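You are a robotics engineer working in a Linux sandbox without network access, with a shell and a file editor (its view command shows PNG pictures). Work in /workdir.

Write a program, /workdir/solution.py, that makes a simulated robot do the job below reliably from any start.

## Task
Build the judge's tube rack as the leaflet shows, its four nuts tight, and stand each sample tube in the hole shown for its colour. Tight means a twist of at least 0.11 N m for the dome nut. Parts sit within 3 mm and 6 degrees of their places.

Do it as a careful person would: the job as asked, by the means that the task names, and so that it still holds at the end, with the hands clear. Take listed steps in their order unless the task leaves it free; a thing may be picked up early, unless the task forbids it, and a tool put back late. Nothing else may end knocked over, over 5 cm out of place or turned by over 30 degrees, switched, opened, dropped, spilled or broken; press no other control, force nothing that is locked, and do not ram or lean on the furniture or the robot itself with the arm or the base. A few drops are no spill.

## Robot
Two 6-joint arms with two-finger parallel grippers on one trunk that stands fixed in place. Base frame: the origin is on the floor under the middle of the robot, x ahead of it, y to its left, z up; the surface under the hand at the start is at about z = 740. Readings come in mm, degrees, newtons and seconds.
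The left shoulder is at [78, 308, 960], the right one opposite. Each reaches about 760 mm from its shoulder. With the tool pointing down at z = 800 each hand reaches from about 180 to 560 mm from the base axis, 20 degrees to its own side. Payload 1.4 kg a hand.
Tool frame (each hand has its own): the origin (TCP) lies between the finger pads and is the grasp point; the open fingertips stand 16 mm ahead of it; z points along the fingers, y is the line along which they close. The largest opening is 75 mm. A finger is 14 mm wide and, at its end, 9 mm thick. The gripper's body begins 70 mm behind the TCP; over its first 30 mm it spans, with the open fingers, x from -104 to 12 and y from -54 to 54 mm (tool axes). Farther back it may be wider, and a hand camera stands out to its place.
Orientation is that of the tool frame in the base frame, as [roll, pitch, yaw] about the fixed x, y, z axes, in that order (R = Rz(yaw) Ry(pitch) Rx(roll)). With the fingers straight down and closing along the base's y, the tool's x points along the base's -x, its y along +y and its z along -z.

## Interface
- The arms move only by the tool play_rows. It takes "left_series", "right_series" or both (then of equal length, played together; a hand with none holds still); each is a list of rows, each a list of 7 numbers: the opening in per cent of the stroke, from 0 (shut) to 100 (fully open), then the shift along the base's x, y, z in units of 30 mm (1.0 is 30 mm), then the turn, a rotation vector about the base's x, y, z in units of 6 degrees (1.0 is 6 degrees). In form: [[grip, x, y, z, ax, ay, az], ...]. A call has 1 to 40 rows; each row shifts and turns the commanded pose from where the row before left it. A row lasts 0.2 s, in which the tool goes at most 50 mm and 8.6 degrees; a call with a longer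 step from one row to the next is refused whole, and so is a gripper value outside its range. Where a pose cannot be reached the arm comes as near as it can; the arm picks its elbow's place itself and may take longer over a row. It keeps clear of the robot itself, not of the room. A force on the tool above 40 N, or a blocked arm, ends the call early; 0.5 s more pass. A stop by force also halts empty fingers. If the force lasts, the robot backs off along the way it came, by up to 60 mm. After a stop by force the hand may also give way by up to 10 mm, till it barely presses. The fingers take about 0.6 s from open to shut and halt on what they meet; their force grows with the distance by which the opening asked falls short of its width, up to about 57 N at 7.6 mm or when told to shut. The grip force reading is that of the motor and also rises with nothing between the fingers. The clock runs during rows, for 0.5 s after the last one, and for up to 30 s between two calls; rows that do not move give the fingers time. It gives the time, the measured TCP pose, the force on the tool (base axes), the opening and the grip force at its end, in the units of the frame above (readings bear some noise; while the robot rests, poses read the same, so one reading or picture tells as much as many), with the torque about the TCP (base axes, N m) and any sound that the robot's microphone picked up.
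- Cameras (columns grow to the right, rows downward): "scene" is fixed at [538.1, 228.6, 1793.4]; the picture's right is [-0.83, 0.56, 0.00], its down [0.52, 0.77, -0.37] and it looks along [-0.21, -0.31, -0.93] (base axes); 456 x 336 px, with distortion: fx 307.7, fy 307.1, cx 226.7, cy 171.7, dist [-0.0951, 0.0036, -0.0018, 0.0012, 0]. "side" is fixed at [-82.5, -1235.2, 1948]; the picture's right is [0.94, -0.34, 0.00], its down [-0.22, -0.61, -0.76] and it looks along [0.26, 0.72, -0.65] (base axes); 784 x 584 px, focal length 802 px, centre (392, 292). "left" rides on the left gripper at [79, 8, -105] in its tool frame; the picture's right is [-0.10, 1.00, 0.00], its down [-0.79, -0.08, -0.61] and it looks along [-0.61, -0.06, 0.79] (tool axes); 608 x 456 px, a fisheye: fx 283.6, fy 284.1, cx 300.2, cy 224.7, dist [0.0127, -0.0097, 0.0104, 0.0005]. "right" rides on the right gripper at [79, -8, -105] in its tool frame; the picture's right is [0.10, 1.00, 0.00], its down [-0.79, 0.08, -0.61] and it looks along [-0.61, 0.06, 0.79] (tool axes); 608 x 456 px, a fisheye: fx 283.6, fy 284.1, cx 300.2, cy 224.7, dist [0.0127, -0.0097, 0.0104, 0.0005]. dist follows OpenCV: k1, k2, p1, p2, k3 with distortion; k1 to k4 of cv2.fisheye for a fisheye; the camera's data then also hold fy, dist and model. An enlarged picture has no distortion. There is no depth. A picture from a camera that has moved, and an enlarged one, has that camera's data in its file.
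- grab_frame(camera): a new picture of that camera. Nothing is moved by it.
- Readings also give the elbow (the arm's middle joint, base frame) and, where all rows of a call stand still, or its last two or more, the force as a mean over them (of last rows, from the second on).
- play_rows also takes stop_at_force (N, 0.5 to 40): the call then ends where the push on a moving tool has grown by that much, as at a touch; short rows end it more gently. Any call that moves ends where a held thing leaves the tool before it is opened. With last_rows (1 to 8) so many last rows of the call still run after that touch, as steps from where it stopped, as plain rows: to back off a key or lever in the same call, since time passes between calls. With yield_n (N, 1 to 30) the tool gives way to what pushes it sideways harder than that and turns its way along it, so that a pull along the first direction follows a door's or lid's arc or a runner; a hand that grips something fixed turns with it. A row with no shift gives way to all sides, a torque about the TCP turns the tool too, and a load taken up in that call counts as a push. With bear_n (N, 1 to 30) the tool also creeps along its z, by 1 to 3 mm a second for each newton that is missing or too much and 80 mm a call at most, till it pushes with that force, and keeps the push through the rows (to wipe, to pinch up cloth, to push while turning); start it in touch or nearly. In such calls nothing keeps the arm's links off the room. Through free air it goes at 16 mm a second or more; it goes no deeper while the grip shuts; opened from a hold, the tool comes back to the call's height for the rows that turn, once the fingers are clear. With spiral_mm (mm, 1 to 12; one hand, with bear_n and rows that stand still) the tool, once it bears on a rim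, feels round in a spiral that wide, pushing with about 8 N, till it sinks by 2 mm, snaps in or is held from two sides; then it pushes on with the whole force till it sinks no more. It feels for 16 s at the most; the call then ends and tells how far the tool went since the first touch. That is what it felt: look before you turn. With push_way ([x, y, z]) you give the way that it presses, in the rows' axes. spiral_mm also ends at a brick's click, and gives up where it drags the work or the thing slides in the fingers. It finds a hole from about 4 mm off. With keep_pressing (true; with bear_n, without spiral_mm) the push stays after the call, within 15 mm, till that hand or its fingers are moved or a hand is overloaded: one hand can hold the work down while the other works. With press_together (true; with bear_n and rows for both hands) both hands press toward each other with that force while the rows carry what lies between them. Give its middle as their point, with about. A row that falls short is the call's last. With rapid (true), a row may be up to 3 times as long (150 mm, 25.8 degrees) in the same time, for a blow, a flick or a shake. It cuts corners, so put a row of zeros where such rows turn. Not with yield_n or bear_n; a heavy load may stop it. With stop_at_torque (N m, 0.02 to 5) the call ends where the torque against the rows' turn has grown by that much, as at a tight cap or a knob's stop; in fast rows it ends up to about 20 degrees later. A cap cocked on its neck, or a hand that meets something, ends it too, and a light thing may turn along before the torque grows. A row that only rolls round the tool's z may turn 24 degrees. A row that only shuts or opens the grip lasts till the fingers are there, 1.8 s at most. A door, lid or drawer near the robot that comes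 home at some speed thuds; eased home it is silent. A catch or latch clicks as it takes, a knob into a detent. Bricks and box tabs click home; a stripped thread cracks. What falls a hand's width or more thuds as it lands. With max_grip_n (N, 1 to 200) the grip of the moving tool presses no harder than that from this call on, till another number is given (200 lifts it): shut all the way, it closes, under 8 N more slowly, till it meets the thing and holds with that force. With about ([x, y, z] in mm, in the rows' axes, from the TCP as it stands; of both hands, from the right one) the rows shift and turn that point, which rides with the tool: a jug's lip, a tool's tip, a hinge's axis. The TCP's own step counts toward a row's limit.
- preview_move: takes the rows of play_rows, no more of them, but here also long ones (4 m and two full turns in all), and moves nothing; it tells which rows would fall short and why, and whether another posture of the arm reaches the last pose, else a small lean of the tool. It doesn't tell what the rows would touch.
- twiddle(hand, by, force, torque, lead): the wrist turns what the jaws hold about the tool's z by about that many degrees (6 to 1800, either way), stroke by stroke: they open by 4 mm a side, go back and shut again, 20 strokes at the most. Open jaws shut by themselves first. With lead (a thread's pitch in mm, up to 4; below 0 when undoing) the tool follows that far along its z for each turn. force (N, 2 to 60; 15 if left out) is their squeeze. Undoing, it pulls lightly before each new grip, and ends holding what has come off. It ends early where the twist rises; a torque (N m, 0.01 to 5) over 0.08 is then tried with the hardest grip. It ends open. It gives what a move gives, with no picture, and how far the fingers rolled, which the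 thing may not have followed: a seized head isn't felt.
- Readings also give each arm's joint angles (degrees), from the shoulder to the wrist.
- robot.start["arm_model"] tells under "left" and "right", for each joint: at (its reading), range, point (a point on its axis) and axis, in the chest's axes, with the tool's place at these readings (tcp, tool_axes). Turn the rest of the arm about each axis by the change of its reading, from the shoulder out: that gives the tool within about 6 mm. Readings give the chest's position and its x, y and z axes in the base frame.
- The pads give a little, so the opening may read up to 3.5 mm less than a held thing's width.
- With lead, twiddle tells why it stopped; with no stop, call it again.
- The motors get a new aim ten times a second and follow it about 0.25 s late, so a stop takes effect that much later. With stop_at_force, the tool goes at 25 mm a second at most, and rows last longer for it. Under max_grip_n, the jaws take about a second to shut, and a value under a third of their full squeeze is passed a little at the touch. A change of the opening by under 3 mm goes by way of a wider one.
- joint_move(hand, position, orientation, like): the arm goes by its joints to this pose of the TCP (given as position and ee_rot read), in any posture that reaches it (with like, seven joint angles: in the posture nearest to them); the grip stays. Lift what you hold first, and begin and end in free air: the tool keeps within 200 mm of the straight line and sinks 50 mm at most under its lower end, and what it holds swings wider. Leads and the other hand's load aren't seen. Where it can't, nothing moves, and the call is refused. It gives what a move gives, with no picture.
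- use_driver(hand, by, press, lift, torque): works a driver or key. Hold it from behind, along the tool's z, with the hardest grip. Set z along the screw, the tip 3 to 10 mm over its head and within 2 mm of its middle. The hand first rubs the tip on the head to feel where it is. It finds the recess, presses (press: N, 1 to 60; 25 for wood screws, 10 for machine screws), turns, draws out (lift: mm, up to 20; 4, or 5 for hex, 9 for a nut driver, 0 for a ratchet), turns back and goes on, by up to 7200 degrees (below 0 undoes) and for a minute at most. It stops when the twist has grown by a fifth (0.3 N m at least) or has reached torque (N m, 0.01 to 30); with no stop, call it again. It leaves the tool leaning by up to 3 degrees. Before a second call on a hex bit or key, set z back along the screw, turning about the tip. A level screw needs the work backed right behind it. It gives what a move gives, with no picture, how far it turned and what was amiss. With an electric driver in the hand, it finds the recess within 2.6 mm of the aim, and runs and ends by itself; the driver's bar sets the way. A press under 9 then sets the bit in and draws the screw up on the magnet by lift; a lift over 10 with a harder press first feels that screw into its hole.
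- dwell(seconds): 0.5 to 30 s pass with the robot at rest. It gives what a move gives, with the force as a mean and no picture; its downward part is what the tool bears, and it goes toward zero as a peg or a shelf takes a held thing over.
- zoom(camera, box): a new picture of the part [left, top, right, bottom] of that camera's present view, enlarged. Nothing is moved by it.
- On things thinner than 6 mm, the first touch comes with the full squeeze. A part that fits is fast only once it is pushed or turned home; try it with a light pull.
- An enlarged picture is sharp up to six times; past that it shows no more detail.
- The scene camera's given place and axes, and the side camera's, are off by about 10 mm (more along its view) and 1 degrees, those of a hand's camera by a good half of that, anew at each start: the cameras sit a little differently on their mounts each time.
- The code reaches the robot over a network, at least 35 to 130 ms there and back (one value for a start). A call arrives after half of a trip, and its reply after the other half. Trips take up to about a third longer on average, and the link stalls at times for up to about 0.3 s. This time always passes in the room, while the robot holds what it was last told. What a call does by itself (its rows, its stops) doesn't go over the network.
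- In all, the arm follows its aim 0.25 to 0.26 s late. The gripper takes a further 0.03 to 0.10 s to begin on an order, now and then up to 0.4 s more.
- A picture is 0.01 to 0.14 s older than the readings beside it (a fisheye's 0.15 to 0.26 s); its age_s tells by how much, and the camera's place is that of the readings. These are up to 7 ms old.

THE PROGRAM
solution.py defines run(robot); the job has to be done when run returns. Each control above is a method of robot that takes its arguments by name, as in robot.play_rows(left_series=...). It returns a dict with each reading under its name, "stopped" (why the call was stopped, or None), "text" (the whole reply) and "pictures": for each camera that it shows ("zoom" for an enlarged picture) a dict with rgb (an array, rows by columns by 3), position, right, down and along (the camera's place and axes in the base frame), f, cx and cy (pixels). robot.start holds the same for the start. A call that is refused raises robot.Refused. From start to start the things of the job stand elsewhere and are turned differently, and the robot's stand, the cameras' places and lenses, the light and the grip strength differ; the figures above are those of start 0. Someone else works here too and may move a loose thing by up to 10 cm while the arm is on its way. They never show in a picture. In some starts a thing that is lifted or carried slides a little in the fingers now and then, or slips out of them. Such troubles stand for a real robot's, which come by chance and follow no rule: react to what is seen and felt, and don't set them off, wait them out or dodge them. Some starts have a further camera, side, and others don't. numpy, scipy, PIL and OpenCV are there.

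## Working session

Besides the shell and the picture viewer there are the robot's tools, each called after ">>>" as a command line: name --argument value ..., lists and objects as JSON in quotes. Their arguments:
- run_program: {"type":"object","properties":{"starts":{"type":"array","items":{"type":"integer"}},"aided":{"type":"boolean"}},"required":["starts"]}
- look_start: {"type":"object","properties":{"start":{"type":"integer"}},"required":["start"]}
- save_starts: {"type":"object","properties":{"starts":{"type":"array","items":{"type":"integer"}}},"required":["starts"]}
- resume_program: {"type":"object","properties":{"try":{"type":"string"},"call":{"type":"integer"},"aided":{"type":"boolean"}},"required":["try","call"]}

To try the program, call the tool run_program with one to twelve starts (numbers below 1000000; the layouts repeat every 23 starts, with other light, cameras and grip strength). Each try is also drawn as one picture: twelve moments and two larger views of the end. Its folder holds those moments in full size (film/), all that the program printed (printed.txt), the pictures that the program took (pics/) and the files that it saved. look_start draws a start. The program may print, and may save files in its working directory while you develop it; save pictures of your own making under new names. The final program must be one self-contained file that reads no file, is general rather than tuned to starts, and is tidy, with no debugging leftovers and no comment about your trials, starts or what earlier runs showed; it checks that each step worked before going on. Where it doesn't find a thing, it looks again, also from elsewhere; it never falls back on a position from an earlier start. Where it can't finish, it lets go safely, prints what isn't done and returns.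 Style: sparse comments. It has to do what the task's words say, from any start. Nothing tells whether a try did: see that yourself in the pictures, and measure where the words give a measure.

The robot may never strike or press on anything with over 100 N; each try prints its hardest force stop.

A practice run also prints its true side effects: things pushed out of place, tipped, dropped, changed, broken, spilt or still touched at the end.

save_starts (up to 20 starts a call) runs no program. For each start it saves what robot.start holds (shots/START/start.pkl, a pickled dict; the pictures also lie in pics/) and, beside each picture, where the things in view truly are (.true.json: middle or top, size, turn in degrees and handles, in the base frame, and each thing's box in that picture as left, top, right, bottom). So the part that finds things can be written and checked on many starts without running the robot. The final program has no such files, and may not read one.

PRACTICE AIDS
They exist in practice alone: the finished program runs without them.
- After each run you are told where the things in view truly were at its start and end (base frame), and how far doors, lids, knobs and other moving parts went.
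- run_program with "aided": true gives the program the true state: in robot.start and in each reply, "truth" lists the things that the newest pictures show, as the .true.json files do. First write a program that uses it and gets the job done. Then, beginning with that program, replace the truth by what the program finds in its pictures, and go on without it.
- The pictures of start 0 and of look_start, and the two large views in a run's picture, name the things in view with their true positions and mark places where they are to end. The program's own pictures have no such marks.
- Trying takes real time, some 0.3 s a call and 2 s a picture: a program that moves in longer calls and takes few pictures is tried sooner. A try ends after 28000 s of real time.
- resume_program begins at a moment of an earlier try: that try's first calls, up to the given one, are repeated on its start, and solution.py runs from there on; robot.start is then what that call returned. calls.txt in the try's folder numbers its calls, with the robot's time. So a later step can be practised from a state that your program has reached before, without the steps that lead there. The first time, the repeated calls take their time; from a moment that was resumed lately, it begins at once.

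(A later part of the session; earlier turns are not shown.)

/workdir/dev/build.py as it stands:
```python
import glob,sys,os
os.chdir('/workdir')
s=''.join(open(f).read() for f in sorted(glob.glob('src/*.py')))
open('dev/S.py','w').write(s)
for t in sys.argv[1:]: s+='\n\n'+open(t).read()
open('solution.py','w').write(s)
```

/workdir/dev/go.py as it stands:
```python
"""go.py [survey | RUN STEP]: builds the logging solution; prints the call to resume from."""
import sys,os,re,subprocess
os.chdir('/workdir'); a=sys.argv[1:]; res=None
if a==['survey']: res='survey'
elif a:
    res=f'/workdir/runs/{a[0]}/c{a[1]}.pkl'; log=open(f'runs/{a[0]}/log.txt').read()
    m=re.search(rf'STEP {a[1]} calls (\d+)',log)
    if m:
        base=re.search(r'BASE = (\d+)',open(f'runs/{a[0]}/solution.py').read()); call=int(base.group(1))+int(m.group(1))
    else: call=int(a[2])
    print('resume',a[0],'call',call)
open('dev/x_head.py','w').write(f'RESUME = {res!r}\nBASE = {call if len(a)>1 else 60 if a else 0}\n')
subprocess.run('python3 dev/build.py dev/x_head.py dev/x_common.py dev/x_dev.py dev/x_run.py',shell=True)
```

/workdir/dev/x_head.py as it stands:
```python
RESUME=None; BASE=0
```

```bash
cd /workdir; cat src/g_scene.py src/h_plan.py
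```

```text
# ---------------------------------------------------------------- the scene

STEPS = [("short", RODS), ("plate", [EZ * 18]), ("long", RODS + EZ * 18), ("plate", [EZ * 60]),
         ("nut", RODS + EZ * 60), ("tube", HOLES)]


def crosses_slab(camera, points, z):
    """Whether the line of sight to each point meets a slab of the rack at that height, and whether before the point."""
    t = (z - camera[2]) / np.where(points[:, 2] == camera[2], 1e-6, points[:, 2] - camera[2])
    hit = camera + t[:, None] * (points - camera)
    return (abs(hit[:, 0]) < 75) & (abs(hit[:, 1]) < 30) & (t > 0), t < 1


def covers_place(pose, x, y, place):
    return np.all(abs(apply(inv(pose), place)[:2]) < (x, y))


class Rack(Thing):
    """The base, with the parts built onto it posed in its own axes."""

    def __init__(self, pose):
        super().__init__("base", pose)
        self.parts = []

    @property
    def decks(self):
        return [0.0] + [part.place[2] for part in self.parts if part.kind == "plate"]

    def empty(self, kind, seats):
        return [seat for seat in seats if not any(part.kind == kind and norm(part.place - seat) < 1 for part in self.parts)]

    def open_seats(self):
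        """The kind of part that comes next, and the places that still lack one, in the handiest order."""
        for kind, seats in STEPS:
            outward = 1 if kind == "nut" else -1
            seats = sorted(self.empty(kind, seats), key=lambda seat: abs(seat[0]) * 10 + outward * apply(self.pose, seat)[0])
            if seats:
                return kind, seats
        return None, []

    def bare_from(self, rod):
        return max([0] + [part.points[:, 2].max() for part in self.parts
                          if part.kind == "plate" or norm((part.place - rod)[:2]) < 1])

    def outline(self, camera):
        rows = [label_outline(camera)]
        rows += [side_edges(camera, rod, 2.45, self.bare_from(rod) + 2, ROD_TIP - 2, 0, 5) for rod in RODS
                 if self.bare_from(rod) < ROD_TIP - 6]
        rows += [side_edges(camera, part.place, 6, 2, 36, 0, 6) for part in self.parts if part.kind == "long"]
        rows = np.vstack(rows)
        for z in self.decks[1:]:
            rows = rows[~np.all(crosses_slab(camera, rows[:, :3], z), 0)]
        for deck in self.decks:
            rim = moved_outline(lambda eye: slab_outline(eye, 4 if deck else 8), frame(EZ * deck))(camera)
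            rim = rim[(rim[:, 1] > -28) | (abs(rim[:, 0]) > 42) | (deck > 0)]
            for z in set(self.decks) - {deck}:
                rim = rim[~crosses_slab(camera, rim[:, :3], z)[0]]
            rows = np.vstack([rows, rim])
        return rows

    def raise_on(self, relief, without, spared):
        """Draws the rack into a relief, but for some of its parts and the rod at a spared place."""
        relief.block(corners(self.pose, 74, 29), BASE_TOP + self.decks[-1])
        relief.block(apply(self.pose, grid((-30, 30), (-43, -29), (0,))), BASE_TOP - 2)
        for rod in RODS:
            if spared is None or norm((rod - spared)[:2]) > 1:
                relief.post(apply(self.pose, rod), 2.5, BASE_TOP + ROD_TIP)
        for part in self.parts:
            if part not in without:
                relief.block(apply(self.pose, part.points), BASE_TOP + part.points[:, 2].max())


class Scene:
    """What is known of the table."""

    def __init__(self):
        self.board = self.leaflet = self.rack = self.colours = self.table = None
        self.stand, self.block, self.loose, self.leads, self.blanks = [], [], [], [], []

    def wanted(self, kind):
        return COUNTS[kind] - sum(part.kind == kind for part in self.rack.parts)

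    def lacking(self, *kinds):
        """How many things of these kinds are neither on the rack nor known to lie about."""
        return sum(map(self.wanted, kinds)) - sum(thing.kind in kinds for thing in self.loose)

    def dismiss(self, thing):
        """Forgets a thing that a close look did not bear out."""
        thing.examined = False
        self.loose = [other for other in self.loose if other is not thing]
        self.blanks.append(thing.middle)

    def dismissed(self, thing):
        return any(norm((thing.middle - blank)[:2]) < 8 for blank in self.blanks)

    def ground(self, place):
        if covers_place(self.rack.pose, 74, 29, place):
            return BASE_TOP + self.rack.decks[-1]
        return BOARD_TOP if self.board and covers_place(self.board.pose, 75, 100, place) else TABLE

    def relief(self, *without, spared=None):
        relief = Relief()
        if self.board:
            relief.block(corners(self.board.pose, 75, 100), BOARD_TOP)
            for peg in PEGS:
                relief.post(apply(self.board.pose, peg), 1.5, BOARD_TOP + 11)
        if self.leaflet is not None:
            for depth in range(0, 140, 7):
                relief.block(apply(self.leaflet, grid((depth - 2, 200), (-218, 218), (0,))), TABLE + 10 + 2.2 * depth)
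        for points in self.stand + self.block + [thing.points for thing in self.loose if thing not in without]:
            relief.block(points, points[:, 2].max())
        if self.rack and self.rack not in without:
            self.rack.raise_on(relief, without, spared)
        return relief

    def covers(self):
        """The corners of what hides the table."""
        hiding = [thing.points for thing in self.loose + [self.rack] if thing.kind in ("base", "plate", "tube")]
        hiding += [apply(self.rack.pose, part.points) for part in self.rack.parts]
        hiding += [apply(self.rack.pose, grid((-32, 32), (-45, -29), (-11, -2)))]
        return hiding + [np.vstack(pieces) for pieces in (self.stand, self.block) if pieces]

    def note_stand(self, plates):
        if len(plates) == 2 and abs(norm(plates[0].place - plates[1].place) - 90) < 8:
            middle = frame((plates[0].place + plates[1].place) / 2, plates[0].pose[:3, :3])
            self.stand = [apply(middle, grid(x, y, z)) for x, y, z in (
                ((-55, -41), (-83, 83), (-18, -4)), ((41, 55), (-83, 83), (-18, -4)), ((-41, 41), (-8, 8), (-18, -12)))]

    def note_block(self, tubes):
        if len(tubes) == 6:
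            middle, sides, angle = cv2.minAreaRect(np.float32([tube.place[:2] for tube in tubes]))
            if max(sides) < 115:
                x, y = np.array(sides) / 2 + 25
                self.block = [apply(flat((*middle, TABLE), angle * DEG), grid((-x, x), (-y, y), (0, 42)))]

    def take_in_slabs(self, pictures):
        """Finds the board, the base and the loose plates. Returns them."""
        view, count = mosaic(pictures, level(750))
        allowed = table_top(view) & (count > 1)
        self.board = find_board(view) or self.board
        slabs = find_slabs(view, allowed)
        if self.rack:
            self.find_rack(pictures, slabs, allowed)
        else:
            self.rack = next((Rack(slab.pose) for slab in slabs if slab.kind == "base"), None)
            if not self.rack:
                return []
            self.rack.examined = True
        plates = [slab for slab in slabs if slab.kind == "plate" and norm(slab.place - self.rack.place) > 50]
        plates = plates[:self.wanted("plate")]
        for plate in plates:
            heights = [frame((*plate.place[:2], z), plate.pose[:3, :3]) for z in (PLATE_TOP, self.ground(plate.place) + 4)]
            plate.pose = best_of(vote(best_views(pictures, plate.place, 6), pose, slab_outline, 8) for pose in heights)[1]
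        self.loose = plates + [thing for thing in self.loose if thing.kind in SMALL and thing.examined]
        return [mark for mark in (self.board, self.rack) if mark] + plates

    def find_rack(self, pictures, slabs, allowed):
        """Finds the rack again. With parts on it, it is taken not to have turned round."""
        rack, poses = self.rack, [slab.pose for slab in slabs if slab.kind == "base"]
        if rack.parts:
            tops = find_slabs(mosaic(pictures, level(BASE_TOP + rack.decks[-1] - 1))[0], allowed)
            poses = [flat((*top.place[:2], BASE_TOP), yaw_of(rack.pose) + wrap(yaw_of(top.pose) - yaw_of(rack.pose), np.pi))
                     for top in tops]
        poses = [pose @ flat((0, 0, 0), a * DEG) for pose in poses for a in (-2, 0, 2)] + [rack.pose]
        score, pose = best_of(vote(best_views(pictures, pose[:3, 3], 5), pose, rack.outline, 6) for pose in poses)
        rack.examined = score > 0.4
        if rack.examined:
            rack.pose = pose

    def take_in_rest(self, pictures):
        view = mosaic(pictures, level(TABLE + 1))[0]
        if not self.colours:
            self.leaflet = find_leaflet(view)
            if self.leaflet is None:
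                return
        self.table = table_top(view) & ~region(apply(self.leaflet, grid((-6, 300), (-220, 220), (0,))))
        known = [thing for thing in self.loose if thing.kind in SMALL]
        self.loose = [thing for thing in self.loose if thing.kind == "plate"]
        self.note_stand(self.loose)
        self.take_in_tubes(pictures)
        if not self.colours_agree():
            self.colours = read_map(pictures, self.leaflet) or self.colours
        self.leads = []
        if self.lacking(*SMALL):
            self.take_in_parts(pictures, known)

    def take_in_tubes(self, pictures):
        placed = [apply(self.rack.pose, part.place) for part in self.rack.parts if part.kind == "tube"]
        tubes = [tube for tube in find_tubes(pictures, self.leaflet) if tube.score > (0.45 if self.dismissed(tube) else 0.1)
                 and all(norm(tube.place - place) > 17 for place in placed)][:self.wanted("tube")]
        self.note_block(tubes)
        self.loose += tubes

    def colours_agree(self):
        """Whether the tubes that stand about are those that the leaflet shows for the empty holes."""
        empty = self.rack.empty("tube", HOLES)
        return self.colours and sorted(map(self.colour_for, empty)) == sorted(t.colour for t in self.loose if t.kind == "tube")

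    def colour_for(self, hole):
        return self.colours[norm(HOLES - hole, axis=1).argmin()]

    def take_in_parts(self, pictures, known):
        """Finds spacers and nuts. Those that are not clearly seen, nor known from a close look, are kept as leads."""
        rack, views = self.rack, covered(pictures, self.covers())
        table = self.table & ~region(corners(rack.pose, 76, 31))
        if self.board:
            board, pegs = self.board.pose, [region(corners(self.board.pose @ frame(peg), 6, 6)) for peg in PEGS]
            parts = find_parts(views, TABLE, table & ~region(corners(board, 75, 100)))
            parts += find_parts(views, BOARD_TOP, region(corners(board, 73, 98)) & ~np.any(pegs, 0))
        else:
            parts = find_parts(views, TABLE, table)
        if rack.parts:
            rods = [region(corners(rack.pose @ frame(rod), 6, 6)) for rod in RODS]
            parts += find_parts(pictures, BASE_TOP + rack.decks[-1], region(corners(rack.pose, 71, 26)) & ~np.any(rods, 0), True)
        for part in parts:
            part.score -= 0.25 * (not self.on_table(part.place[None], 25)[0]) + 0.2 * self.dismissed(part)
        found = [thing for thing in known if any(norm((thing.middle - part.place)[:2]) < 12 for part in parts)]
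        for part in sorted(parts, key=lambda part: -part.score):
            if all(norm((other.points - part.place)[:, :2], axis=1).min() > 8.5 for other in found):
                found.append(part)
        count = self.lacking(*SMALL)
        self.loose += [part for part in found[:count] if part.examined or part.score > 0.68]
        self.leads = [part for part in found[:count + 6] if part not in self.loose]

    def on_table(self, points, margin):
        inside = cv2.distanceTransform(np.uint8(np.pad(self.table, 1)), cv2.DIST_L2, 3)[1:-1, 1:-1] * CELL
        return map_values(inside, points) > margin


# ---------------------------------------------------------------- choosing grasps

HALF_TURN = flat((0, 0, 0), np.pi)


class Hold:
    """A way of gripping a thing: the tool's pose in the thing's axes, and the thing's width between the fingers.

    A rough hold only serves to bring the thing nearer and to set it down as it was.
    """

    def __init__(self, point, axes, width, cost, force=25, pad=11, gaps=(18, 10), rough=False):
        self.tool = frame(point, axes) @ frame((0, 0, -pad))
        self.width, self.cost, self.force, self.gaps, self.rough = width, cost, force, gaps, rough

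    def poses(self, thing):
        """The poses in which the thing may be taken to be."""
        stretched = thing.kind == "nut" and not thing.lying and self.tool[2, 2] > -0.6
        return alike(Thing("short", thing.pose) if stretched else thing)


def pad_height(lean, pad=11):
    """How far the middle of the pads is above the fingers' lowest corner."""
    return (16 - pad) * np.cos(lean * DEG) + 6.7 * abs(np.sin(lean * DEG))


def base_holds():
    """By a rod, with the fingers closing toward the weight."""
    return [Hold(rod + EZ * 50, facing(np.arctan2(rod[1], rod[0]) + (side + skew) * DEG, lean * DEG), 5,
                 abs(skew) / 15 + abs(lean - 30) / 40, 60, 6, (24,))
            for rod in RODS for side in (90, -90) for skew in (0, -20, 20, -40, 40) for lean in (10, 30, 45)]


def plate_holds(depth):
    """Across its width, or by two of its large holes."""
    edges = [Hold((x, 0, pad_height(lean) - depth), facing(0, lean * DEG), 58, abs(lean) / 50 + abs(x) / 60, 40, gaps=(15,))
             for x in (0, -20) for lean in (-15, 0, 15, 30, 45)]
    return edges + [Hold((a + b) / 2, facing(90 * DEG, lean * DEG), 14, 2.5 + abs(lean - 40) / 30, 40,
                         16 + (6.7 * np.sin(lean * DEG) - min(depth, 6)) / np.cos(lean * DEG), (13,))
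                    for a, b in zip(HOLES[2::2], HOLES[::2]) for lean in (20, 35, 45, 52)]


def standing_holds(kind):
    """From above, and leaning ever farther out. At the end of its reach the hand rolls, to lift its camera off the table."""
    width, low = 2 * SIZES[kind][1], {"short": 3, "long": 24, "nut": 1.5, "tube": 99}[kind]
    options = [(lean, low, 11) for lean in (0, 12, 25, 36, 46, 54, -15, -28)]
    options += {"short": [(57, 6.5, 13)], "nut": [(56.5, 5, 13)], "long": [(61.5, 24, 13), (64, 29, 14)], "tube": [(62, 99, 11)]}[kind]
    found = [Hold(EZ * (low + pad_height(lean, pad)), facing(0, lean * DEG), width, (lean / 45) ** 2 + pad - 11, pad=pad)
             for lean, low, pad in options]
    for (lean, roll), side in itertools.product(((58, 20), (60, 27), (61.5, 32), (63, 36), (64.3, 40), (66.5, 45)), (1, -1)):
        axes = facing(0, lean * DEG, side * roll * DEG)
        height = 0.3 + 18 * (kind == "long") - ((hand_points(width + 8) - EZ * 13.5) @ axes[2]).min()
        found += [Hold(EZ * height, axes, width, roll / 4, pad=13.5, gaps=(8,), rough=True)] * (kind != "tube")
    return found


def lying_holds(kind):
    """Slanting along the part, so that it can be stood up, or else from its side or its ends."""
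    (length, radius), along = SIZES[kind], {"short": 8, "long": 29, "nut": 6, "tube": 102}[kind]
< truncated lines 291-316 >
...rctan2(thing.pose[2, 1], thing.pose[2, 0])
        ends = [np.eye(4), frame(EZ * SIZES[thing.kind][0], turn(EX * np.pi))][:1 + (thing.kind in ("short", "long"))]
        return [thing.pose @ flat((0, 0, 0), spin + half) @ end for half in (0, np.pi) for end in ends]
    spins = [a + off for a in range(0, 360, 60) for off in (-12, 0, 12)] if thing.kind == "nut" else range(0, 360, 10)
    return [thing.pose @ flat((0, 0, 0), a * DEG) for a in spins]


class Stance:
    """A thing's pose with a hand on it, what that costs, and how far above its seat the hand has to stop."""

    def __init__(self, cost=np.inf, pose=None, opening=None, drop=0):
        self.cost, self.pose, self.opening, self.drop = cost, pose, opening, drop


def posture_cost(hand, M, spare=0.5):
    q, short = hand.model.guess(M)
    room = joint_room(q) / DEG
    if short > -spare or room < 1:
        return np.inf, q
    shunned = sum(cost for other, cost in hand.shunned if abs(other - q).max() < 14 * DEG)
    return (max(0, 22 - room) / 14) ** 2 + max(0, 1 + short / 25) + 0.2 * norm(q[4:]) + shunned, q


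def best_stance(hand, tool, poses, relief, openings, drops=(0,), limit=np.inf, spare=0.5, rise=75):
    """The cheapest of a thing's poses for a hand whose tool has a given pose in the thing's axes.

    The arm must have reach to spare there, and as far above as it has to rise.
    """
    best = Stance(limit)
    postures = [(*posture_cost(hand, pose @ tool, spare), pose) for pose in poses]
    for cost, q, pose in sorted(postures, key=lambda posture: posture[0]):
        for drop, (k, opening) in itertools.product(drops, enumerate(openings)):
            extra = cost + drop / 25 + 0.8 * k
            if extra >= best.cost:
                continue
            margin = clearance(hand, q, relief, opening, tool=shifted(pose @ tool, EZ * drop), close=True)
            total = extra + {14: 0, 6: 0.3, 2: 1.2, 0: 3, -1: np.inf}[margin]
            if total < best.cost and posture_cost(hand, shifted(pose @ tool, EZ * rise), spare)[0] < 50:
                best = Stance(total, pose, opening, drop)
    return best if best.pose is not None else Stance()


class Goal:
    """Where a thing is to go: its pose, in the rack's axes if it goes there."""
    DROPS = {"short": (0, 15, 30, 45), "long": (0, 15), "tube": (1, 6, 12)}

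    def __init__(self, scene, thing, pose, on_rack=False):
        self.scene, self.kind, self.local, self.on_rack = scene, thing.kind, pose, on_rack
        self.drops = self.DROPS.get(self.kind, (0,)) if on_rack else (0, 2, 4, 6)
        self.relief = scene.relief(thing, spared=pose[:3, 3] if on_rack else None)

    @property
    def pose(self):
        return self.scene.rack.pose @ self.local if self.on_rack else self.local

    @property
    def entry(self):
        """How far above its seat the thing meets the rods or its hole."""
        return {"plate": ROD_TIP + 4, "tube": 60}.get(self.kind, ROD_TIP) - self.local[2, 3]

    def stance(self, hand, tool, width, lying=False, limit=np.inf):
        if lying:
            side = flat((0, 0, 0), np.pi) @ frame((SIZES[self.kind][0] / 2, 0, SIZES[self.kind][1]), turn(-EY * 90 * DEG))
            poses = [self.pose @ flat((0, 0, 0), a * DEG) @ side for a in range(0, 360, 15)]
        else:
            poses = alike(Thing("short" if self.kind == "nut" else self.kind, self.pose))
        lean = -np.arcsin(np.clip(tool[2, 0], -1, 1)) / DEG * (self.on_rack and self.kind in SMALL)
        if lean > 38:
            return Stance()
        slant = max(0, lean - 29, -lean - 35) / 6
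        stance = best_stance(hand, tool, poses, self.relief, [width + (20 if self.kind == "base" else 7)], self.drops,
                             limit - slant, *((10, self.entry + 22) if self.on_rack else (6, 60)))
        stance.cost += slant
        return stance


class Plan:
    def __init__(self, cost=np.inf, thing=None, hand=None, hold=None, pick=None, goal=None, end=None):
        self.cost, self.thing, self.hand, self.hold, self.pick, self.goal, self.end = cost, thing, hand, hold, pick, goal, end


def pickings(hands, thing, relief):
    """The ways of picking a thing up, the cheapest first."""
    found = []
    for hold, hand in itertools.product(holds(thing), hands):
        if norm((thing.middle - hand.root)[:2]) < 800:
            pick = best_stance(hand, hold.tool, hold.poses(thing), relief, [hold.width + gap for gap in hold.gaps])
            if pick.pose is not None:
                found.append(Plan(hold.cost + 0.3 * hand.parked + pick.cost, thing, hand, hold, pick))
    return sorted(found, key=lambda plan: plan.cost)


def plan_move(picks, goal, limit=np.inf):
    """The best of some ways of picking a thing up, to take it to its goal in one move."""
    best = Plan(limit)
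    for plan in picks:
        if plan.cost < best.cost and not (plan.hold.rough and goal.on_rack):
            end = goal.stance(plan.hand, plan.hold.tool, plan.hold.width, plan.hold.rough and plan.thing.lying, best.cost - plan.cost)
            if end.pose is not None:
                best = Plan(plan.cost + end.cost, plan.thing, plan.hand, plan.hold, plan.pick, goal, end)
    return best if best.hand else Plan()


@contextlib.contextmanager
def supposing(thing, pose):
    real, thing.pose = thing.pose, pose
    yield
    thing.pose = real


def spans(hands, points):
    """How far points are from each arm's shoulder, seen from above."""
    return np.array([norm((points - hand.root)[..., :2], axis=-1) for hand in hands])


def spaced(poses, count, distance):
    """The first of some poses on the table that differ from each other."""
    chosen = []
    while len(poses) and len(chosen) < count:
        chosen.append(poses[0])
        poses = poses[norm(poses[:, :2, 3] - poses[0, :2, 3], axis=1) + 100 * norm(poses[:, :2, 0] - poses[0, :2, 0], axis=1) > distance]
    return chosen


def free_spots(scene, hands, thing):
    """Poses in which a thing could be set down on the table within easy reach, the best first."""
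    spots, relief = grid(np.arange(250, 680, 15), np.arange(-450, 451, 15), (TABLE,)), scene.relief(thing)
    if thing.kind == "plate":
        poses = np.array([flat(spot + EZ * 4, a * DEG) for spot in spots[::2] for a in range(0, 180, 30)])
        room = relief.room(poses[:, None, :3, 3] + SLAB[::6, :3] @ poses[:, :3, :3].transpose(0, 2, 1)).min(1)
    else:
        poses = np.array([frame(spot) for spot in spots])
        room = relief.room(spots)
    places = poses[:, :3, 3]
    far = spans(hands, places)
    cost = np.maximum(75 - room, 0) / 15 + np.maximum(far.max(0) - 430, 0) / 60 + np.maximum(far.min(0) - 440, 0) / 30 \
        + np.maximum(320 - places[:, 0], 0) / 50
    usable = (room > (65 if thing.kind == "tube" else 24)) & scene.on_table(places, 100 if thing.kind == "plate" else 50)
    return spaced(poses[usable][cost[usable].argsort()], 30, 60)


def site_costs(hands, relief, poses):
    """How awkward it would be to build the rack in each of some poses, and how much room it would have."""
    def placed(points):
        return poses[:, None, :3, 3] + points @ poses[:, :3, :3].transpose(0, 2, 1)
    rods = placed(RODS)
    far = spans(hands, rods)
    room = relief.room(placed(np.vstack([box_points((-74, -29, 0), (74, 29, 1), 20), grid((-30, 0, 30), (-43,), (0,))]))).min(1)
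    tall = (relief.height(rods, 60) > TABLE + 80).mean(1)
    return (np.maximum(far.min(0).max(1) - 435, 0) / 14) ** 2 + np.maximum(far.max(0).mean(1) - 520, 0) / 45 + 2 * tall \
        + np.maximum(290 - rods[..., 0].min(1), 0) / 35 + np.maximum(50 - room, 0) / 25 + 0.7 * poses[:, 0, 0] ** 2, room


def plan_site(scene, hands):
    """A move of the base to where the hands can work on it much better, if there is one."""
    rack, relief = scene.rack, scene.relief(scene.rack)
    plates = [(plate, pickings(hands, plate, scene.relief(plate))) for plate in scene.loose if plate.kind == "plate"]

    def plates_cost(pose):
        with supposing(rack, pose):
            return sum(min(plan_move(picks, Goal(scene, plate, frame(EZ * 18), True)).cost, 9) for plate, picks in plates) / 2

    poses = np.array([flat(place, a * DEG) for place in grid(np.arange(250, 500, 12), np.arange(-400, 401, 15), (BASE_TOP,))
                      for a in range(0, 360, 15)])
    costs, room = np.hstack([site_costs(hands, relief, some) for some in np.array_split(poses, 20)])
    best = Plan(site_costs(hands, relief, rack.pose[None])[0][0] + plates_cost(rack.pose) - 1.5)
    usable = (room > 18) & scene.on_table(poses[:, :3, 3], 80) & (costs < best.cost)
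    picks = pickings(hands, rack, relief)
    for pose in spaced(poses[usable][costs[usable].argsort()], 60, 50):
        cost = site_costs(hands, relief, pose[None])[0][0] + apart(pose, rack.pose)[1] / 2
        plan = plan_move(picks, Goal(scene, rack, pose), best.cost - cost)
        plan.cost += cost + (plates_cost(pose) if plan.hand else 0)
        best = plan if plan.cost < best.cost else best
    return best


def plan_detour(scene, hands, thing, picks, goal=None):
    """A move of a thing to a free spot, from where it is easier to take to its goal."""
    best = Plan()
    for rank, spot in enumerate(free_spots(scene, hands, thing)):
        plan = plan_move(picks, Goal(scene, thing, spot), best.cost - rank / 3)
        if plan.hand and goal:
            with supposing(thing, plan.end.pose):
                plan.cost += min(plan_move(pickings(hands, thing, scene.relief(thing)), goal).cost, 30)
        plan.cost += rank / 3
        best = plan if plan.cost < best.cost else best
        if best.cost < picks[0].cost + 3 + rank / 2:
            break
    return best


def plan_part(scene, hands, pairs):
    """The best move toward getting one of some things onto its seat: straight there, or to a handier place first."""
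    picks = {thing: pickings(hands, thing, scene.relief(thing)) for thing in dict(pairs)}
    best = Plan()
    for rank, (thing, seat) in enumerate(pairs):
        if best.cost < 5 and not np.array_equal(seat, pairs[rank - 1][1]):
            break
        plan = plan_move(picks[thing], Goal(scene, thing, frame(seat), True), best.cost)
        best = plan if plan.hand else best
    for thing, seat in dict(pairs[::-1]).items():
        if picks[thing] and picks[thing][0].cost + 4 < best.cost and (thing.kind != "tube" or thing.lying):
            plan = plan_detour(scene, hands, thing, picks[thing], Goal(scene, thing, frame(seat), True))
            plan.cost += 2.5
            best = plan if plan.cost < best.cost else best
    return best if best.hand else plan_clearing(scene, hands, [thing for thing in picks if not picks[thing]])


def plan_clearing(scene, hands, things):
    """A move that takes a small part out of the way of one of some things."""
    for thing in things:
        others = sorted((other for other in scene.loose if other.kind in SMALL and other is not thing),
                        key=lambda other: norm(other.place - thing.place))
        for count, other in enumerate(others[:5], 1):
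            cleared = copy.copy(scene)
            cleared.loose = [kept for kept in scene.loose if kept not in others[:count]]
            picks = pickings(hands, thing, cleared.relief(thing)) and pickings(hands, other, scene.relief(other))
            if picks:
                return plan_detour(scene, hands, other, picks)
    return Plan()


def plan_view(scene, hands, point):
    """A hand and a pose from which its camera sees a point from near by."""
    relief, options = scene.relief(), []
    for hand, heading, lean, height in itertools.product(hands, range(0, 360, 20), (0, 20, 40, 55), (75, 110, 150)):
        M = frame(point + EZ * height, facing(heading * DEG, lean * DEG)) @ frame((0, 0, -lean / 2))
        cost, q = posture_cost(hand, M)
        options.append((cost + lean / 40 + height / 40 + 0.3 * hand.parked, hand, M, q))
    for cost, hand, M, q in sorted(options, key=lambda option: option[0]):
        sight = np.linspace(point + EZ * 12, apply(M, hand.model.mount[:3, 3]), 30)[4:]
        if cost < np.inf and clearance(hand, q, relief, 50, tool=M) == MARGINS[0] and relief.headroom(sight, 2) > 0:
            return hand, M
    raise Lost("a place cannot be seen from near by")


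def plan_lookout(hand, M, slab, relief, opening, load=None):
    """A pose near a given one, and turned like it, from which the camera has a good view of a slab."""
    lens = copy.copy(hand.lens)
    lens.tool, lens.opening, lens.pose = M, opening, M @ hand.model.mount
    mask_hand(lens, load)
    options = []
    for offset in grid(range(-90, 91, 30), range(-90, 91, 30), (0, 35, 70)):
        pose = shifted(slab.pose, -offset)
        shown = lens.shows(lens.project(apply(pose, seen_from(lens, pose, slab.outline)[:, :3])))
        steepness = unit(lens.pose[:3, 3] - pose[:3, 3])[2]
        options.append((min(shown.mean(), 0.85) + min(steepness, 0.55) - norm(offset) / 700, shifted(M, offset)))
    for _, lookout in sorted(options, key=lambda option: -option[0]):
        cost, q = posture_cost(hand, lookout, 3)
        if cost < 8 and clearance(hand, q, relief, opening, load, lookout) == MARGINS[0]:
            return lookout
    return M


def plan_touch(scene, hand):
    """A pose in which the fingertips rest on a bare spot of the table."""
    relief = scene.relief()
    spots = grid(np.arange(300, 540, 20), np.arange(-100, 420, 20) * hand.side, (TABLE,))
    spots = spots[(relief.room(spots) > 35) & scene.on_table(spots, 50)]
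    for spot in sorted(spots, key=lambda spot: norm(spot[:2] - (420, 150 * hand.side))):
        M = frame(spot + EZ * 16, facing(np.arctan2(*(spot - hand.root)[1::-1])))
        cost, q = posture_cost(hand, M)
        if cost < 2 and clearance(hand, q, relief, 20, tool=shifted(M, EZ), close=True) == MARGINS[0]:
            return M
    return None


NUT_GAP = 24


def nut_grip(foot, heading, height):
    """The tool over a nut's seat, with the fingertips at a height above it."""
    return frame(foot + EZ * (16 + height), facing(heading))


def plan_strokes(scene, hands, nut):
    """The hand that can best turn a nut, and the first and last heading of its swing."""
    foot = apply(scene.rack.pose, nut.place)
    relief, best = scene.relief(nut, spared=nut.place), (-np.inf, None, 0, 0)
    for hand in hands:
        ahead, run = np.arctan2(*(foot - hand.root)[1::-1]), []
        for heading in ahead + np.arange(110, -111, -10) * DEG:
            M = nut_grip(foot, heading, 0.5)
            cost, q = posture_cost(hand, M)
            free = cost < 3.5 and clearance(hand, q, relief, NUT_GAP, tool=M, close=True) >= 0
            run = (run + [(heading, cost)])[-19:] if free else []
            worth = len(run) - 4 * np.mean([cost for _, cost in run] or [0])
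            if len(run) > 6 and worth > best[0]:
                best = (worth, hand, run[0][0], run[-1][0])
    return best[1:]
```

```bash
cd /workdir; cat src/c_hand.py src/d_room.py
```

```text
# ---------------------------------------------------------------- moving one arm

STROKE = 75.0


class Trouble(Exception):
    """A step did not work as planned."""


class Lost(Trouble):
    """A thing is not where it was thought to be."""


def between(A, B, t):
    return frame(A[:3, 3] + (B[:3, 3] - A[:3, 3]) * t, turn(turn_vector(B[:3, :3] @ A[:3, :3].T) * t) @ A[:3, :3])


def apart(A, B):
    return norm(A[:3, 3] - B[:3, 3]), norm(turn_vector(A[:3, :3].T @ B[:3, :3]))


def eased(count):
    """Shares of a way, for rows that set off and arrive gently."""
    steps = np.minimum(1, np.minimum(np.arange(1, count + 3) / 2, np.arange(count + 2, 0, -1) / 3))
    return np.cumsum(steps) / steps.sum()


class Hand:
    def __init__(self, robot, name):
        self.robot, self.name = robot, name
        self.side = 1 if name == "left" else -1
        self.root = np.array([60.0, 300 * self.side, 960])
        mount = frame((79.2, 7.7 * self.side, -104.7), turn(EZ * (90 + 5.6 * self.side) * DEG) @ turn(-EX * 37.75 * DEG))
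        self.model = ArmModel(self.root, mount)
        self.slack = np.zeros(6)
        self.grip = STROKE
        self.read(robot.start)
        self.aim = self.reading
        self.lens, self.shunned = None, []
        self.parked = self.grounded = False

    def read(self, reply):
        def value(key):
            return np.array(reply[f"{self.name}_{key}"], float)
        self.reply = reply
        self.reading = frame(value("position"), Rotation.from_euler("xyz", value("ee_rot"), degrees=True).as_matrix())
        self.q = joints_for(self.root, self.reading)[0]
        self.opening, self.force = float(value("opening")), value("contact_force")
        self.twist = value("moment")[2]

    @property
    def tool(self):
        return self.model.tool(self.q, self.slack)

    def joints(self, M):
        q = self.model.solve(M, self.slack)
        if q is None or joint_room(q) < 0:
            raise Trouble("a pose is out of reach")
        return q

    def as_read(self, q):
        return chain(self.root, q)[6]

    def rows(self, poses):
        return {self.name + "_series": [
            [float(v) for v in (100 * self.grip / STROKE, *(B[:3, 3] - A[:3, 3]) / 30,
                                *turn_vector(B[:3, :3] @ A[:3, :3].T) / (6 * DEG))]
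            for A, B in zip([self.aim] + poses, poses)]}

    def play(self, poses, still=0, **options):
        """Plays commanded poses, given as they would be read. Returns why the arm stopped, if it did."""
        poses = poses + [poses[-1] if poses else self.aim] * still
        for first in range(0, len(poses), 40):
            batch = poses[first:first + 40]
            self.read(self.robot.play_rows(**self.rows(batch), **options))
            for moved in np.diff([joints_for(self.root, M)[0] for M in [self.aim] + batch], axis=0):
                self.slack = np.clip(self.slack + moved / (0.25 * DEG), -1, 1)
            stopped = self.reply["stopped"] or ("out of reach" if "out of reach" in self.reply["text"] else None)
            self.aim = self.reading if stopped or options.keys() & {"bear_n", "yield_n"} else batch[-1]
            if stopped:
                return stopped
        return None

    def route(self, waypoints, pace):
        """Commanded poses that lead through joint angles."""
        corners = [joints_for(self.root, self.aim)[0]] + list(waypoints)
        poses = []
        for a, b in zip(corners, corners[1:]):
            trial = [self.as_read(a + (b - a) * t) for t in np.linspace(0, 1, 9)]
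            length, angle = 8 * np.max([apart(A, B) for A, B in zip(trial, trial[1:])], 0)
            if length > 0.5 or angle > 0.1 * DEG:
                count = int(max(length / pace, angle / min(8 * DEG, pace * 0.2 * DEG))) + 1
                poses += [self.as_read(a + (b - a) * t) for t in eased(count)]
        return poses

    def can_play(self, poses):
        sparse = poses[::-1][::len(poses) // 40 + 1][::-1]
        return not poses or "short" not in self.robot.preview_move(**self.rows(sparse))["text"]

    def swing(self, waypoints, pace=45.0, still=2):
        return self.play(self.route(waypoints, pace), still)

    def line(self, goal, pace, still, **options):
        length, angle = apart(self.aim, goal)
        count = int(max(length / pace, angle / min(8 * DEG, pace * 0.4 * DEG))) + 1
        shares = eased(count) if length > 6 else np.arange(1, count + 1) / count
        return self.play([between(self.aim, goal, t) for t in shares], still, **options)

    def glide(self, M, pace=25.0, still=1, **options):
        """Moves straight to a true pose."""
        return self.line(self.as_read(self.joints(M)), pace, still, **options)

    def onward(self, M, pace=10.0, still=1, **options):
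        """Moves straight to a true pose, keeping the lead that the command has over the arm."""
        goal = self.as_read(self.joints(M))
        ahead = frame(self.aim[:3, 3] + goal[:3, 3] - self.reading[:3, 3], goal[:3, :3] @ self.reading[:3, :3].T @ self.aim[:3, :3])
        return self.line(ahead, pace, still, **options)

    def trim(self, M, tolerance=0.5, tries=3):
        for _ in range(tries):
            length, angle = apart(self.tool, M)
            if length < tolerance and angle < 0.5 * DEG:
                break
            if self.onward(between(self.tool, M, 1 if length > 4 else 0.8)) or apart(self.aim, self.reading)[0] > 16:
                raise Trouble("something is in the hand's way")

    def touch(self, M):
        """Presses down lightly past a pose. Returns how far above it the fingers met something."""
        self.onward(shifted(M, -6 * EZ), 8, 3)
        held_up = self.tool[2, 3] - M[2, 3]
        return held_up + 0.12 * (held_up + 6)

    def fingers(self, opening, force=None, still=2):
        self.grip = float(np.clip(opening, 0, STROKE))
        return self.play([], still, **({} if force is None else {"max_grip_n": force}))

    def picture(self, data):
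        picture = Picture(data)
        picture.q, picture.causes = self.q, self.model.causes(self.q, self.slack)
        picture.hand, picture.opening = self, self.opening
        picture.tool = self.tool
        picture.pose = picture.tool @ self.model.mount
        return picture

    def look(self):
        picture = self.picture(self.robot.grab_frame(camera=self.name)["pictures"][self.name])
        self.lens = copy.copy(picture)
        return picture

    def zoom(self, point, radius):
        """An enlarged picture of what lies within a radius of a point."""
        self.lens.pose = self.tool @ self.model.mount
        size = int(np.clip(2 * radius * self.lens.scale(point), 100, 400))
        left, top = np.clip(np.round(self.lens.project(point) - size / 2), 0, self.lens.size - size)
        box = [int(v) for v in (left, top, left + size, top + size)]
        return self.picture(self.robot.zoom(camera=self.name, box=box)["pictures"]["zoom"])


# ---------------------------------------------------------------- room to move

def box_points(low, high, spacing):
    points = grid(*[np.linspace(a, b, int((b - a) / spacing) + 2) for a, b in zip(low, high)])
    return points[np.any((points == low) | (points == high), 1)]


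def finger_points():
    rows = []
    for z in np.r_[16:0:-2, 0:-20:-4, -20:-70:-5]:
        back = np.interp(z, (-56, -15, 0, 16), (-104, -58, -44, -6.5))
        front = np.interp(z, (-70, -36, 16), (12, 8.5, 7))
        thick = np.interp(z, (-62, 16), (29, 6))
        rows.append(box_points((back, 0, z), (front, thick, z), 3.5 if z > -20 else 7))
    return np.unique(np.vstack(rows), axis=0)


FINGER_POINTS = finger_points()
CAMERA_POINTS = apply(frame((90.5, 8, -127), turn(-EY * 37.75 * DEG)),
                      np.vstack([box_points((-11, -9, -11), (11, 9, 11), 5), box_points((-4, -7, 11), (10, 7, 22), 5)]))
BODY_POINTS = np.vstack([box_points((-104, -54, -100), (12, 54, -70), 9), box_points((-80, -38, -170), (-8, 38, -100), 14),
                         box_points((-10, -8, -140), (80, 14, -120), 8), CAMERA_POINTS])
WRIST_POINTS = box_points((-100, -36, -30), (40, 36, 110), 18)
FOREARM_POINTS = box_points((-95, -42, 0), (-20, 42, 280), 22)


def hand_points(opening):
    finger = FINGER_POINTS + (0, opening / 2, 0)
    return np.vstack([finger, finger * (1, -1, 1)])


def arm_points(hand, q, opening, load=None, tool=None):
    """Points on the fingers, and on the rest of hand and forearm with what the hand holds."""
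    frames = hand.model.frames(q, np.zeros((4, 6)))
    tool = frames[6] if tool is None else tool
    rest = [apply(tool, BODY_POINTS * (1, hand.side, 1)), apply(frames[3], WRIST_POINTS), apply(frames[2], FOREARM_POINTS)]
    if load is not None:
        rest.append(apply(tool, load))
    return apply(tool, hand_points(opening)), np.vstack(rest)


class Relief:
    """How high things stand over each spot of the table."""
    CELL, CORNER, SHAPE = 2.0, np.array([-120.0, -800.0]), (800, 600)

    def __init__(self):
        self.z = np.full(self.SHAPE, TABLE, np.float32)
        self.widened = {}
        self.block(grid((-100, 158), (-440, 440)), 900)

    def cells(self, points):
        return (np.asarray(points)[..., :2] - self.CORNER) / self.CELL

    def block(self, points, top):
        cover = np.zeros(self.SHAPE, np.uint8)
        cv2.fillConvexPoly(cover, cv2.convexHull(np.int32(np.round(self.cells(points) * 16))), 1, shift=4)
        np.maximum(self.z, np.float32(top), out=self.z, where=cover > 0)

    def post(self, centre, radius, top):
        self.block(circle_edge(np.r_[centre[:2], 0], radius, 16), top)

    def height(self, points, margin=0):
        if margin not in self.widened:
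            n = 2 * round(margin / self.CELL) + 1
            self.widened[margin] = cv2.dilate(self.z, cv2.getStructuringElement(cv2.MORPH_ELLIPSE, (n, n)))
        i = np.clip(np.round(self.cells(points)), 0, np.array(self.SHAPE[::-1]) - 1).astype(int)
        return self.widened[margin][i[..., 1], i[..., 0]]

    def room(self, points):
        """How far points are from all that stands on the table."""
        if "room" not in self.widened:
            self.widened["room"] = cv2.distanceTransform(np.uint8(self.z <= TABLE), cv2.DIST_L2, 5) * self.CELL
        return self.height(points, "room")

    def headroom(self, points, margin):
        return np.min(points[:, 2] - self.height(points, margin))


MARGINS = (14, 6, 2, 0)


def clearance(hand, q, relief, opening, load=None, tool=None, close=False):
    """The widest of the margins that the arm keeps to all around it, or -1. At close work they count sideways only."""
    fingers, rest = arm_points(hand, q, opening, load, tool)
    if q[2] > 130 * DEG:
        local = apply(inv(chain(hand.root, q)[1]), rest[:len(BODY_POINTS)])
        if np.hypot(local[:, 0], local[:, 1]).min() < 58:
            return -1
    for margin in MARGINS:
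        above = 0.8 * margin * (margin > 6 and not close)
        if relief.headroom(fingers, margin) > above and relief.headroom(rest, margin + 4 * (margin < 6)) > 3 - 2 * close + above:
            return margin
    return -1


def ways(hand, goal, relief, opening, load=None):
    """Yields lists of waypoints that lead clear to the goal's joint angles, the simplest first."""
    start, known = hand.q, {}
    ends = [(hand.as_read(q)[:3, 3], min(2, clearance(hand, q, relief, opening, load))) for q in (start, goal)]

    def free(a, b):
        key = (a.tobytes(), b.tobytes())
        if key not in known:
            count = int(abs(b - a) @ (500, 500, 400, 250, 200, 120) / 22) + 2
            known[key] = all(roomy(a + (b - a) * t) for t in sorted(np.linspace(0, 1, count), key=lambda t: abs(t - 0.5)))
        return known[key]

    def roomy(q):
        tip = hand.as_read(q)[:3, 3]
        needed = min([MARGINS[0]] + [margin for place, margin in ends if norm(tip - place) < 45])
        return joint_room(q) > 0 and clearance(hand, q, relief, opening, load) >= needed

    def lifted(q, angle):
        return q - np.array([0, 1, -0.3, 0, 0, 0]) * angle * DEG

    lifts = sorted(itertools.product((0, 6, 12, 20, 32), repeat=2), key=lambda pair: sum(pair) + max(pair))
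    tucked = np.array([0, -5, 105, 60, 0, 0]) * DEG
    for detour in (0, 1, 2):
        for first, last in lifts:
            a, b = lifted(start, first), lifted(goal, last)
            middle = [[], [(a + b) / 4 + np.r_[(a + b)[0] / 4, tucked[1:] / 2]],
                      [np.r_[a[0], tucked[1:]], np.r_[b[0], tucked[1:]]]][detour]
            path = [start, a] + middle + [b, goal]
            if all(free(p, q) for p, q in zip(path, path[1:])):
                yield path[1:]


def travel(hand, M, relief, load=None, pace=45.0):
    """Takes the hand through free air to a true pose. Returns why the arm stopped, if it did."""
    for path in itertools.islice(ways(hand, hand.joints(M), relief, max(hand.grip, hand.opening), load), 6):
        poses = hand.route(path, pace)
        if hand.can_play(poses):
            stopped = hand.play(poses, 2)
            if load is None and apart(hand.aim, hand.reading)[0] > 6:
                hand.aim = hand.reading
            return stopped
    raise Trouble("there is no clear way")
```

```bash
cd /workdir/dev; sleep 200; cat o1.txt o2.txt
```

```text
46 (322,-91) c0.8 t3 short: l12/0 r0/1 l12/0 l0/1 plate: r0/1 long: l12/0 r0/0 r0/0 l25/1 plate: r15/1 nut: l12/0[r180] l12/0[r160] l25/1[r180] - tube: r0/0 r0/1 r0/0 r12/1 r12/0 r12/1 t53
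47 (359,-1) c4.1 -> (346,35,-120) l c3.1 t16 short: l0/0 l12/1 l25/1 l36/3 plate: l15/1 long: l0/0 l12/0 l0/0 l25/1 plate: l35/4 nut: l0/0[r180] r12/0[l180] l25/0[l180] l46/4> l12/0[l180] tube: r12/0 l25/1 r12/0 r12/1 r25/1 r12/1 t64
48 (686,-219) c253.7 -> (382,110,105) r c4.4 t8 short: l0/0 l0/0 l15/1 l36/2 plate: r30/1 long: l0/0 l25/0 l46/4> r12/0 - plate: r45/4 nut: l12/0[l180] l0/0[l180] l25/0[l180] l0/0[l180] tube: r25/0 r25/1 r25/1 l36/1 r25/1 l25/1 t48
50 (442,-157) c3.2 t10 short: r12/0 l25/2 r36/3 l67/17> r15/1 plate: r35/4 long: r25/0 l25/1 r36/2 l36/2 plate: r52/4 nut: r12/0[r180] r0/0[r180] l25/0[r180] l36/4> r12/0[r180] tube: r25/1 r36/1 r25/1 r25/1 r36/1 r25/1 t46
55 (406,-41) c19.6 -> (370,-25,120) r c5.0 t9 short: r0/0 l0/0 l0/0 l46/4> l0/0 plate: l45/3 long: r12/0 l12/0 l0/0 l25/1 plate: r52/4 nut: l0/0[l180] r12/0[r180] l25/1[r180] l36/2[r180] tube: r0/0 r0/1 r12/1 r12/1 r0/0 r12/1 t49
58 (498,-108) c30.3 -> (454,-175,-75) r c7.0 t7 short: r0/0 l25/2 l36/3 l58/9> r0/1 plate: r45/4 long: r12/0 r25/0 l36/2 r54/5> r0/1 plate: r52/5 nut: l25/0[r180] l36/2[r180] r60/12> r0/0[r180] - tube: r12/0 r25/1 r0/1 r0/0 r12/1 r12/1 t53
59 (407,-118) c3.3 -> (382,-115,30) l c3.8 t15 short: r12/1 r15/1 l25/1 - plate: r45/2 long: l25/0 l25/1 l25/0 l64/12> r0/0 plate: l52/4 nut: l12/0[r180] l25/0[r140] r25/0[r180] l25/0[r140] tube: r0/0 r0/1 r0/0 r0/1 r12/0 r12/1 t51
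61 (468,-436) c22.9 -> (394,-25,90) r c3.6 t7 short: r12/1 l0/0 l36/2 r46/4> l0/0 plate: r15/1 long: r25/0 l0/0 l0/0 l0/0 plate: r35/4 nut: l25/0[r180] l36/2[l180] l46/4> r12/0[r180] r54/4> l0/0[l180] tube: r12/0 r25/1 r12/1 r12/0 r25/1 r12/1 t49
```

```bash
cd /workdir; sleep 45; cat dev/o1.txt dev/o2.txt | tail -n +5 | cut -c1-400 | grep -E '^(51|53|63|68)'; sed -i '1s/.*/LIMIT, TROUBLES, SURVEYS, SHORT = 88, 12, 5, False/' dev/x_run.py; python3 dev/go.py; cat dev/x_dev.py
```

```text
51 (399,-127) c2.4 -> (382,-100,-15) r c3.5 t5 short: r0/0 r25/1 l0/0 l36/3 plate: r15/1 long: r0/0 r25/1 l12/0 l54/5> l12/0 plate: r35/4 nut: r0/0[r180] l12/1[r180] l36/2[r180] l46/4> r0/0[r180] tube: r0/0 r12/1 r0/0 r0/1 r12/1 r12/1 t49
63 (361,-62) c1.2 t4 short: l0/0 l25/1 l0/1 l36/4 plate: r15/1 long: l0/0 l25/0 l46/4> r0/0 - plate: r30/1 nut: l12/0[r180] l12/0[l180] r0/0[r180] l12/0[l180] tube: r0/0 r12/1 r0/0 r12/1 r0/1 r12/1 t41
import sys, types, os, traceback
_mod = sys.modules.setdefault(__name__, types.ModuleType(__name__))
_out = open('log.txt', 'a'); _n = [0]; _now = [0.0]
def log(*a):
    _flush()
    print('%5.0f' % _now[0], *a, file=_out, flush=True)
def _who(k=2):
    f = sys._getframe(k); names = []
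    while f and len(names) < 2:
        if not f.f_code.co_name.startswith(('_', '<', 'locate')): names.append(f.f_code.co_name)
        f = f.f_back
    return '.'.join(names[::-1])
_locate = locate; _fits = []
def locate(picture, poses, outline, reach, spread, expected=None):
    score, pose = _locate(picture, poses, outline, reach, spread, expected)
    key = (_who(), getattr(picture, 'number', -1))
    if _fits and _fits[0][0] != key: _flush()
    _fits.append((key, score, pose, poses[0] if expected is None else expected, picture, outline))
    if len(_fits) == 1: _fits.append(None)
    best = max((f for f in _fits if f), key=lambda f: f[1])
    if best[2] is pose: _fits[1] = None; _drawn[0] = draw(picture, [(pose, outline)])
    return score, pose
_drawn = [None]
def _flush():
    if not _fits: return
    all_ = [f for f in _fits if f]; key, score, pose, ref, picture, outline = max(all_, key=lambda f: f[1]); _fits.clear(); _n[0] += 1
    log(' fit%03d' % _n[0], key[0], 'pic%d' % key[1], '%.2f' % score, (unstep(inv(ref) @ pose) / (1, 1, 1, DEG, DEG, DEG)).round(1), ' '.join('%.0f' % (100 * f[1]) for f in all_[:16]) if len(all_) > 1 else '')
    os.makedirs('fits', exist_ok=True); cv2.imwrite('fits/%03d.jpg' % _n[0], _drawn[0])
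_picture = Hand.picture
def _pic(self, data):
    p = _picture(self, data); os.makedirs('shots', exist_ok=True); p.number = len(os.listdir('shots'))
    pickle.dump(slim(p) | dict(rgb=cv2.imencode('.png', p.rgb)[1]), open('shots/%d.pkl' % p.number, 'wb')); return p
Hand.picture = _pic
_read = Hand.read
def _rd(self, reply):
    _read(self, reply); _now[0] = reply['time']
    if hasattr(self, 'aim'):
        log('  ', self.name[0], _who(3), self.tool[:3, 3].round(1), 'lag', (self.reading[:3, 3] - getattr(self, '_goal', self.aim)[:3, 3]).round(1), 'F', self.force.round(0), 'M', *reply[self.name + '_moment'], 'yaw %.0f' % (yaw_of(self.tool) / DEG), 'op', self.opening, (reply['stopped'] or '')[:70])
Hand.read = _rd
_rows = Hand.rows
def _rw(self, poses):
    self._goal = poses[-1]; return _rows(self, poses)
Hand.rows = _rw
class _P(pickle.Pickler):
    def persistent_id(self, o):
        if o is _robot[0]: return 'robot'
        if isinstance(o, type) and o.__module__ == __name__: return 'class ' + o.__name__
class _U(pickle.Unpickler):
    def persistent_load(self, k): return _robot[0] if k == 'robot' else globals()[k[6:]]
_robot = [None]
def checkpoint(job, name):
    job.calibration.sightings = []
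    for h in job.hands:
        h.reply = {k: v for k, v in h.reply.items() if k != 'pictures'}
        if h.lens is not None: h.lens.rgb = None; h.lens.cache = {}
    _P(open(f'{name}.pkl', 'wb')).dump(job); log('CHECKPOINT', name, 'time', _now[0], 'cpu %.0f' % time.process_time())
def restore(robot, path):
    _robot[0] = robot; return _U(open(path, 'rb')).load()
def from_survey(robot, cls, n):
    _robot[0] = robot; job = cls(robot); hands, _ = load_state(f'/workdir/runs/019_start{n}/state.pkl', robot)
    for h, g in zip(job.hands, hands): h.__dict__.update({k: v for k, v in g.__dict__.items() if k in ('slack', 'grip', 'reading', 'q', 'aim', 'opening')}); h.parked = True
    pics = [fat(d, job.hands) for d in pickle.load(open(f'/workdir/runs/019_start{n}/log.pkl', 'rb'))]
    for h in job.hands: h.lens = copy.copy(next(p for p in pics if p.hand is h))
    job.surveys = 1; job.take_in(pics); return job
START = int(os.getcwd().split('start')[-1].split('_')[0]) if 'start' in os.getcwd() else 0
```

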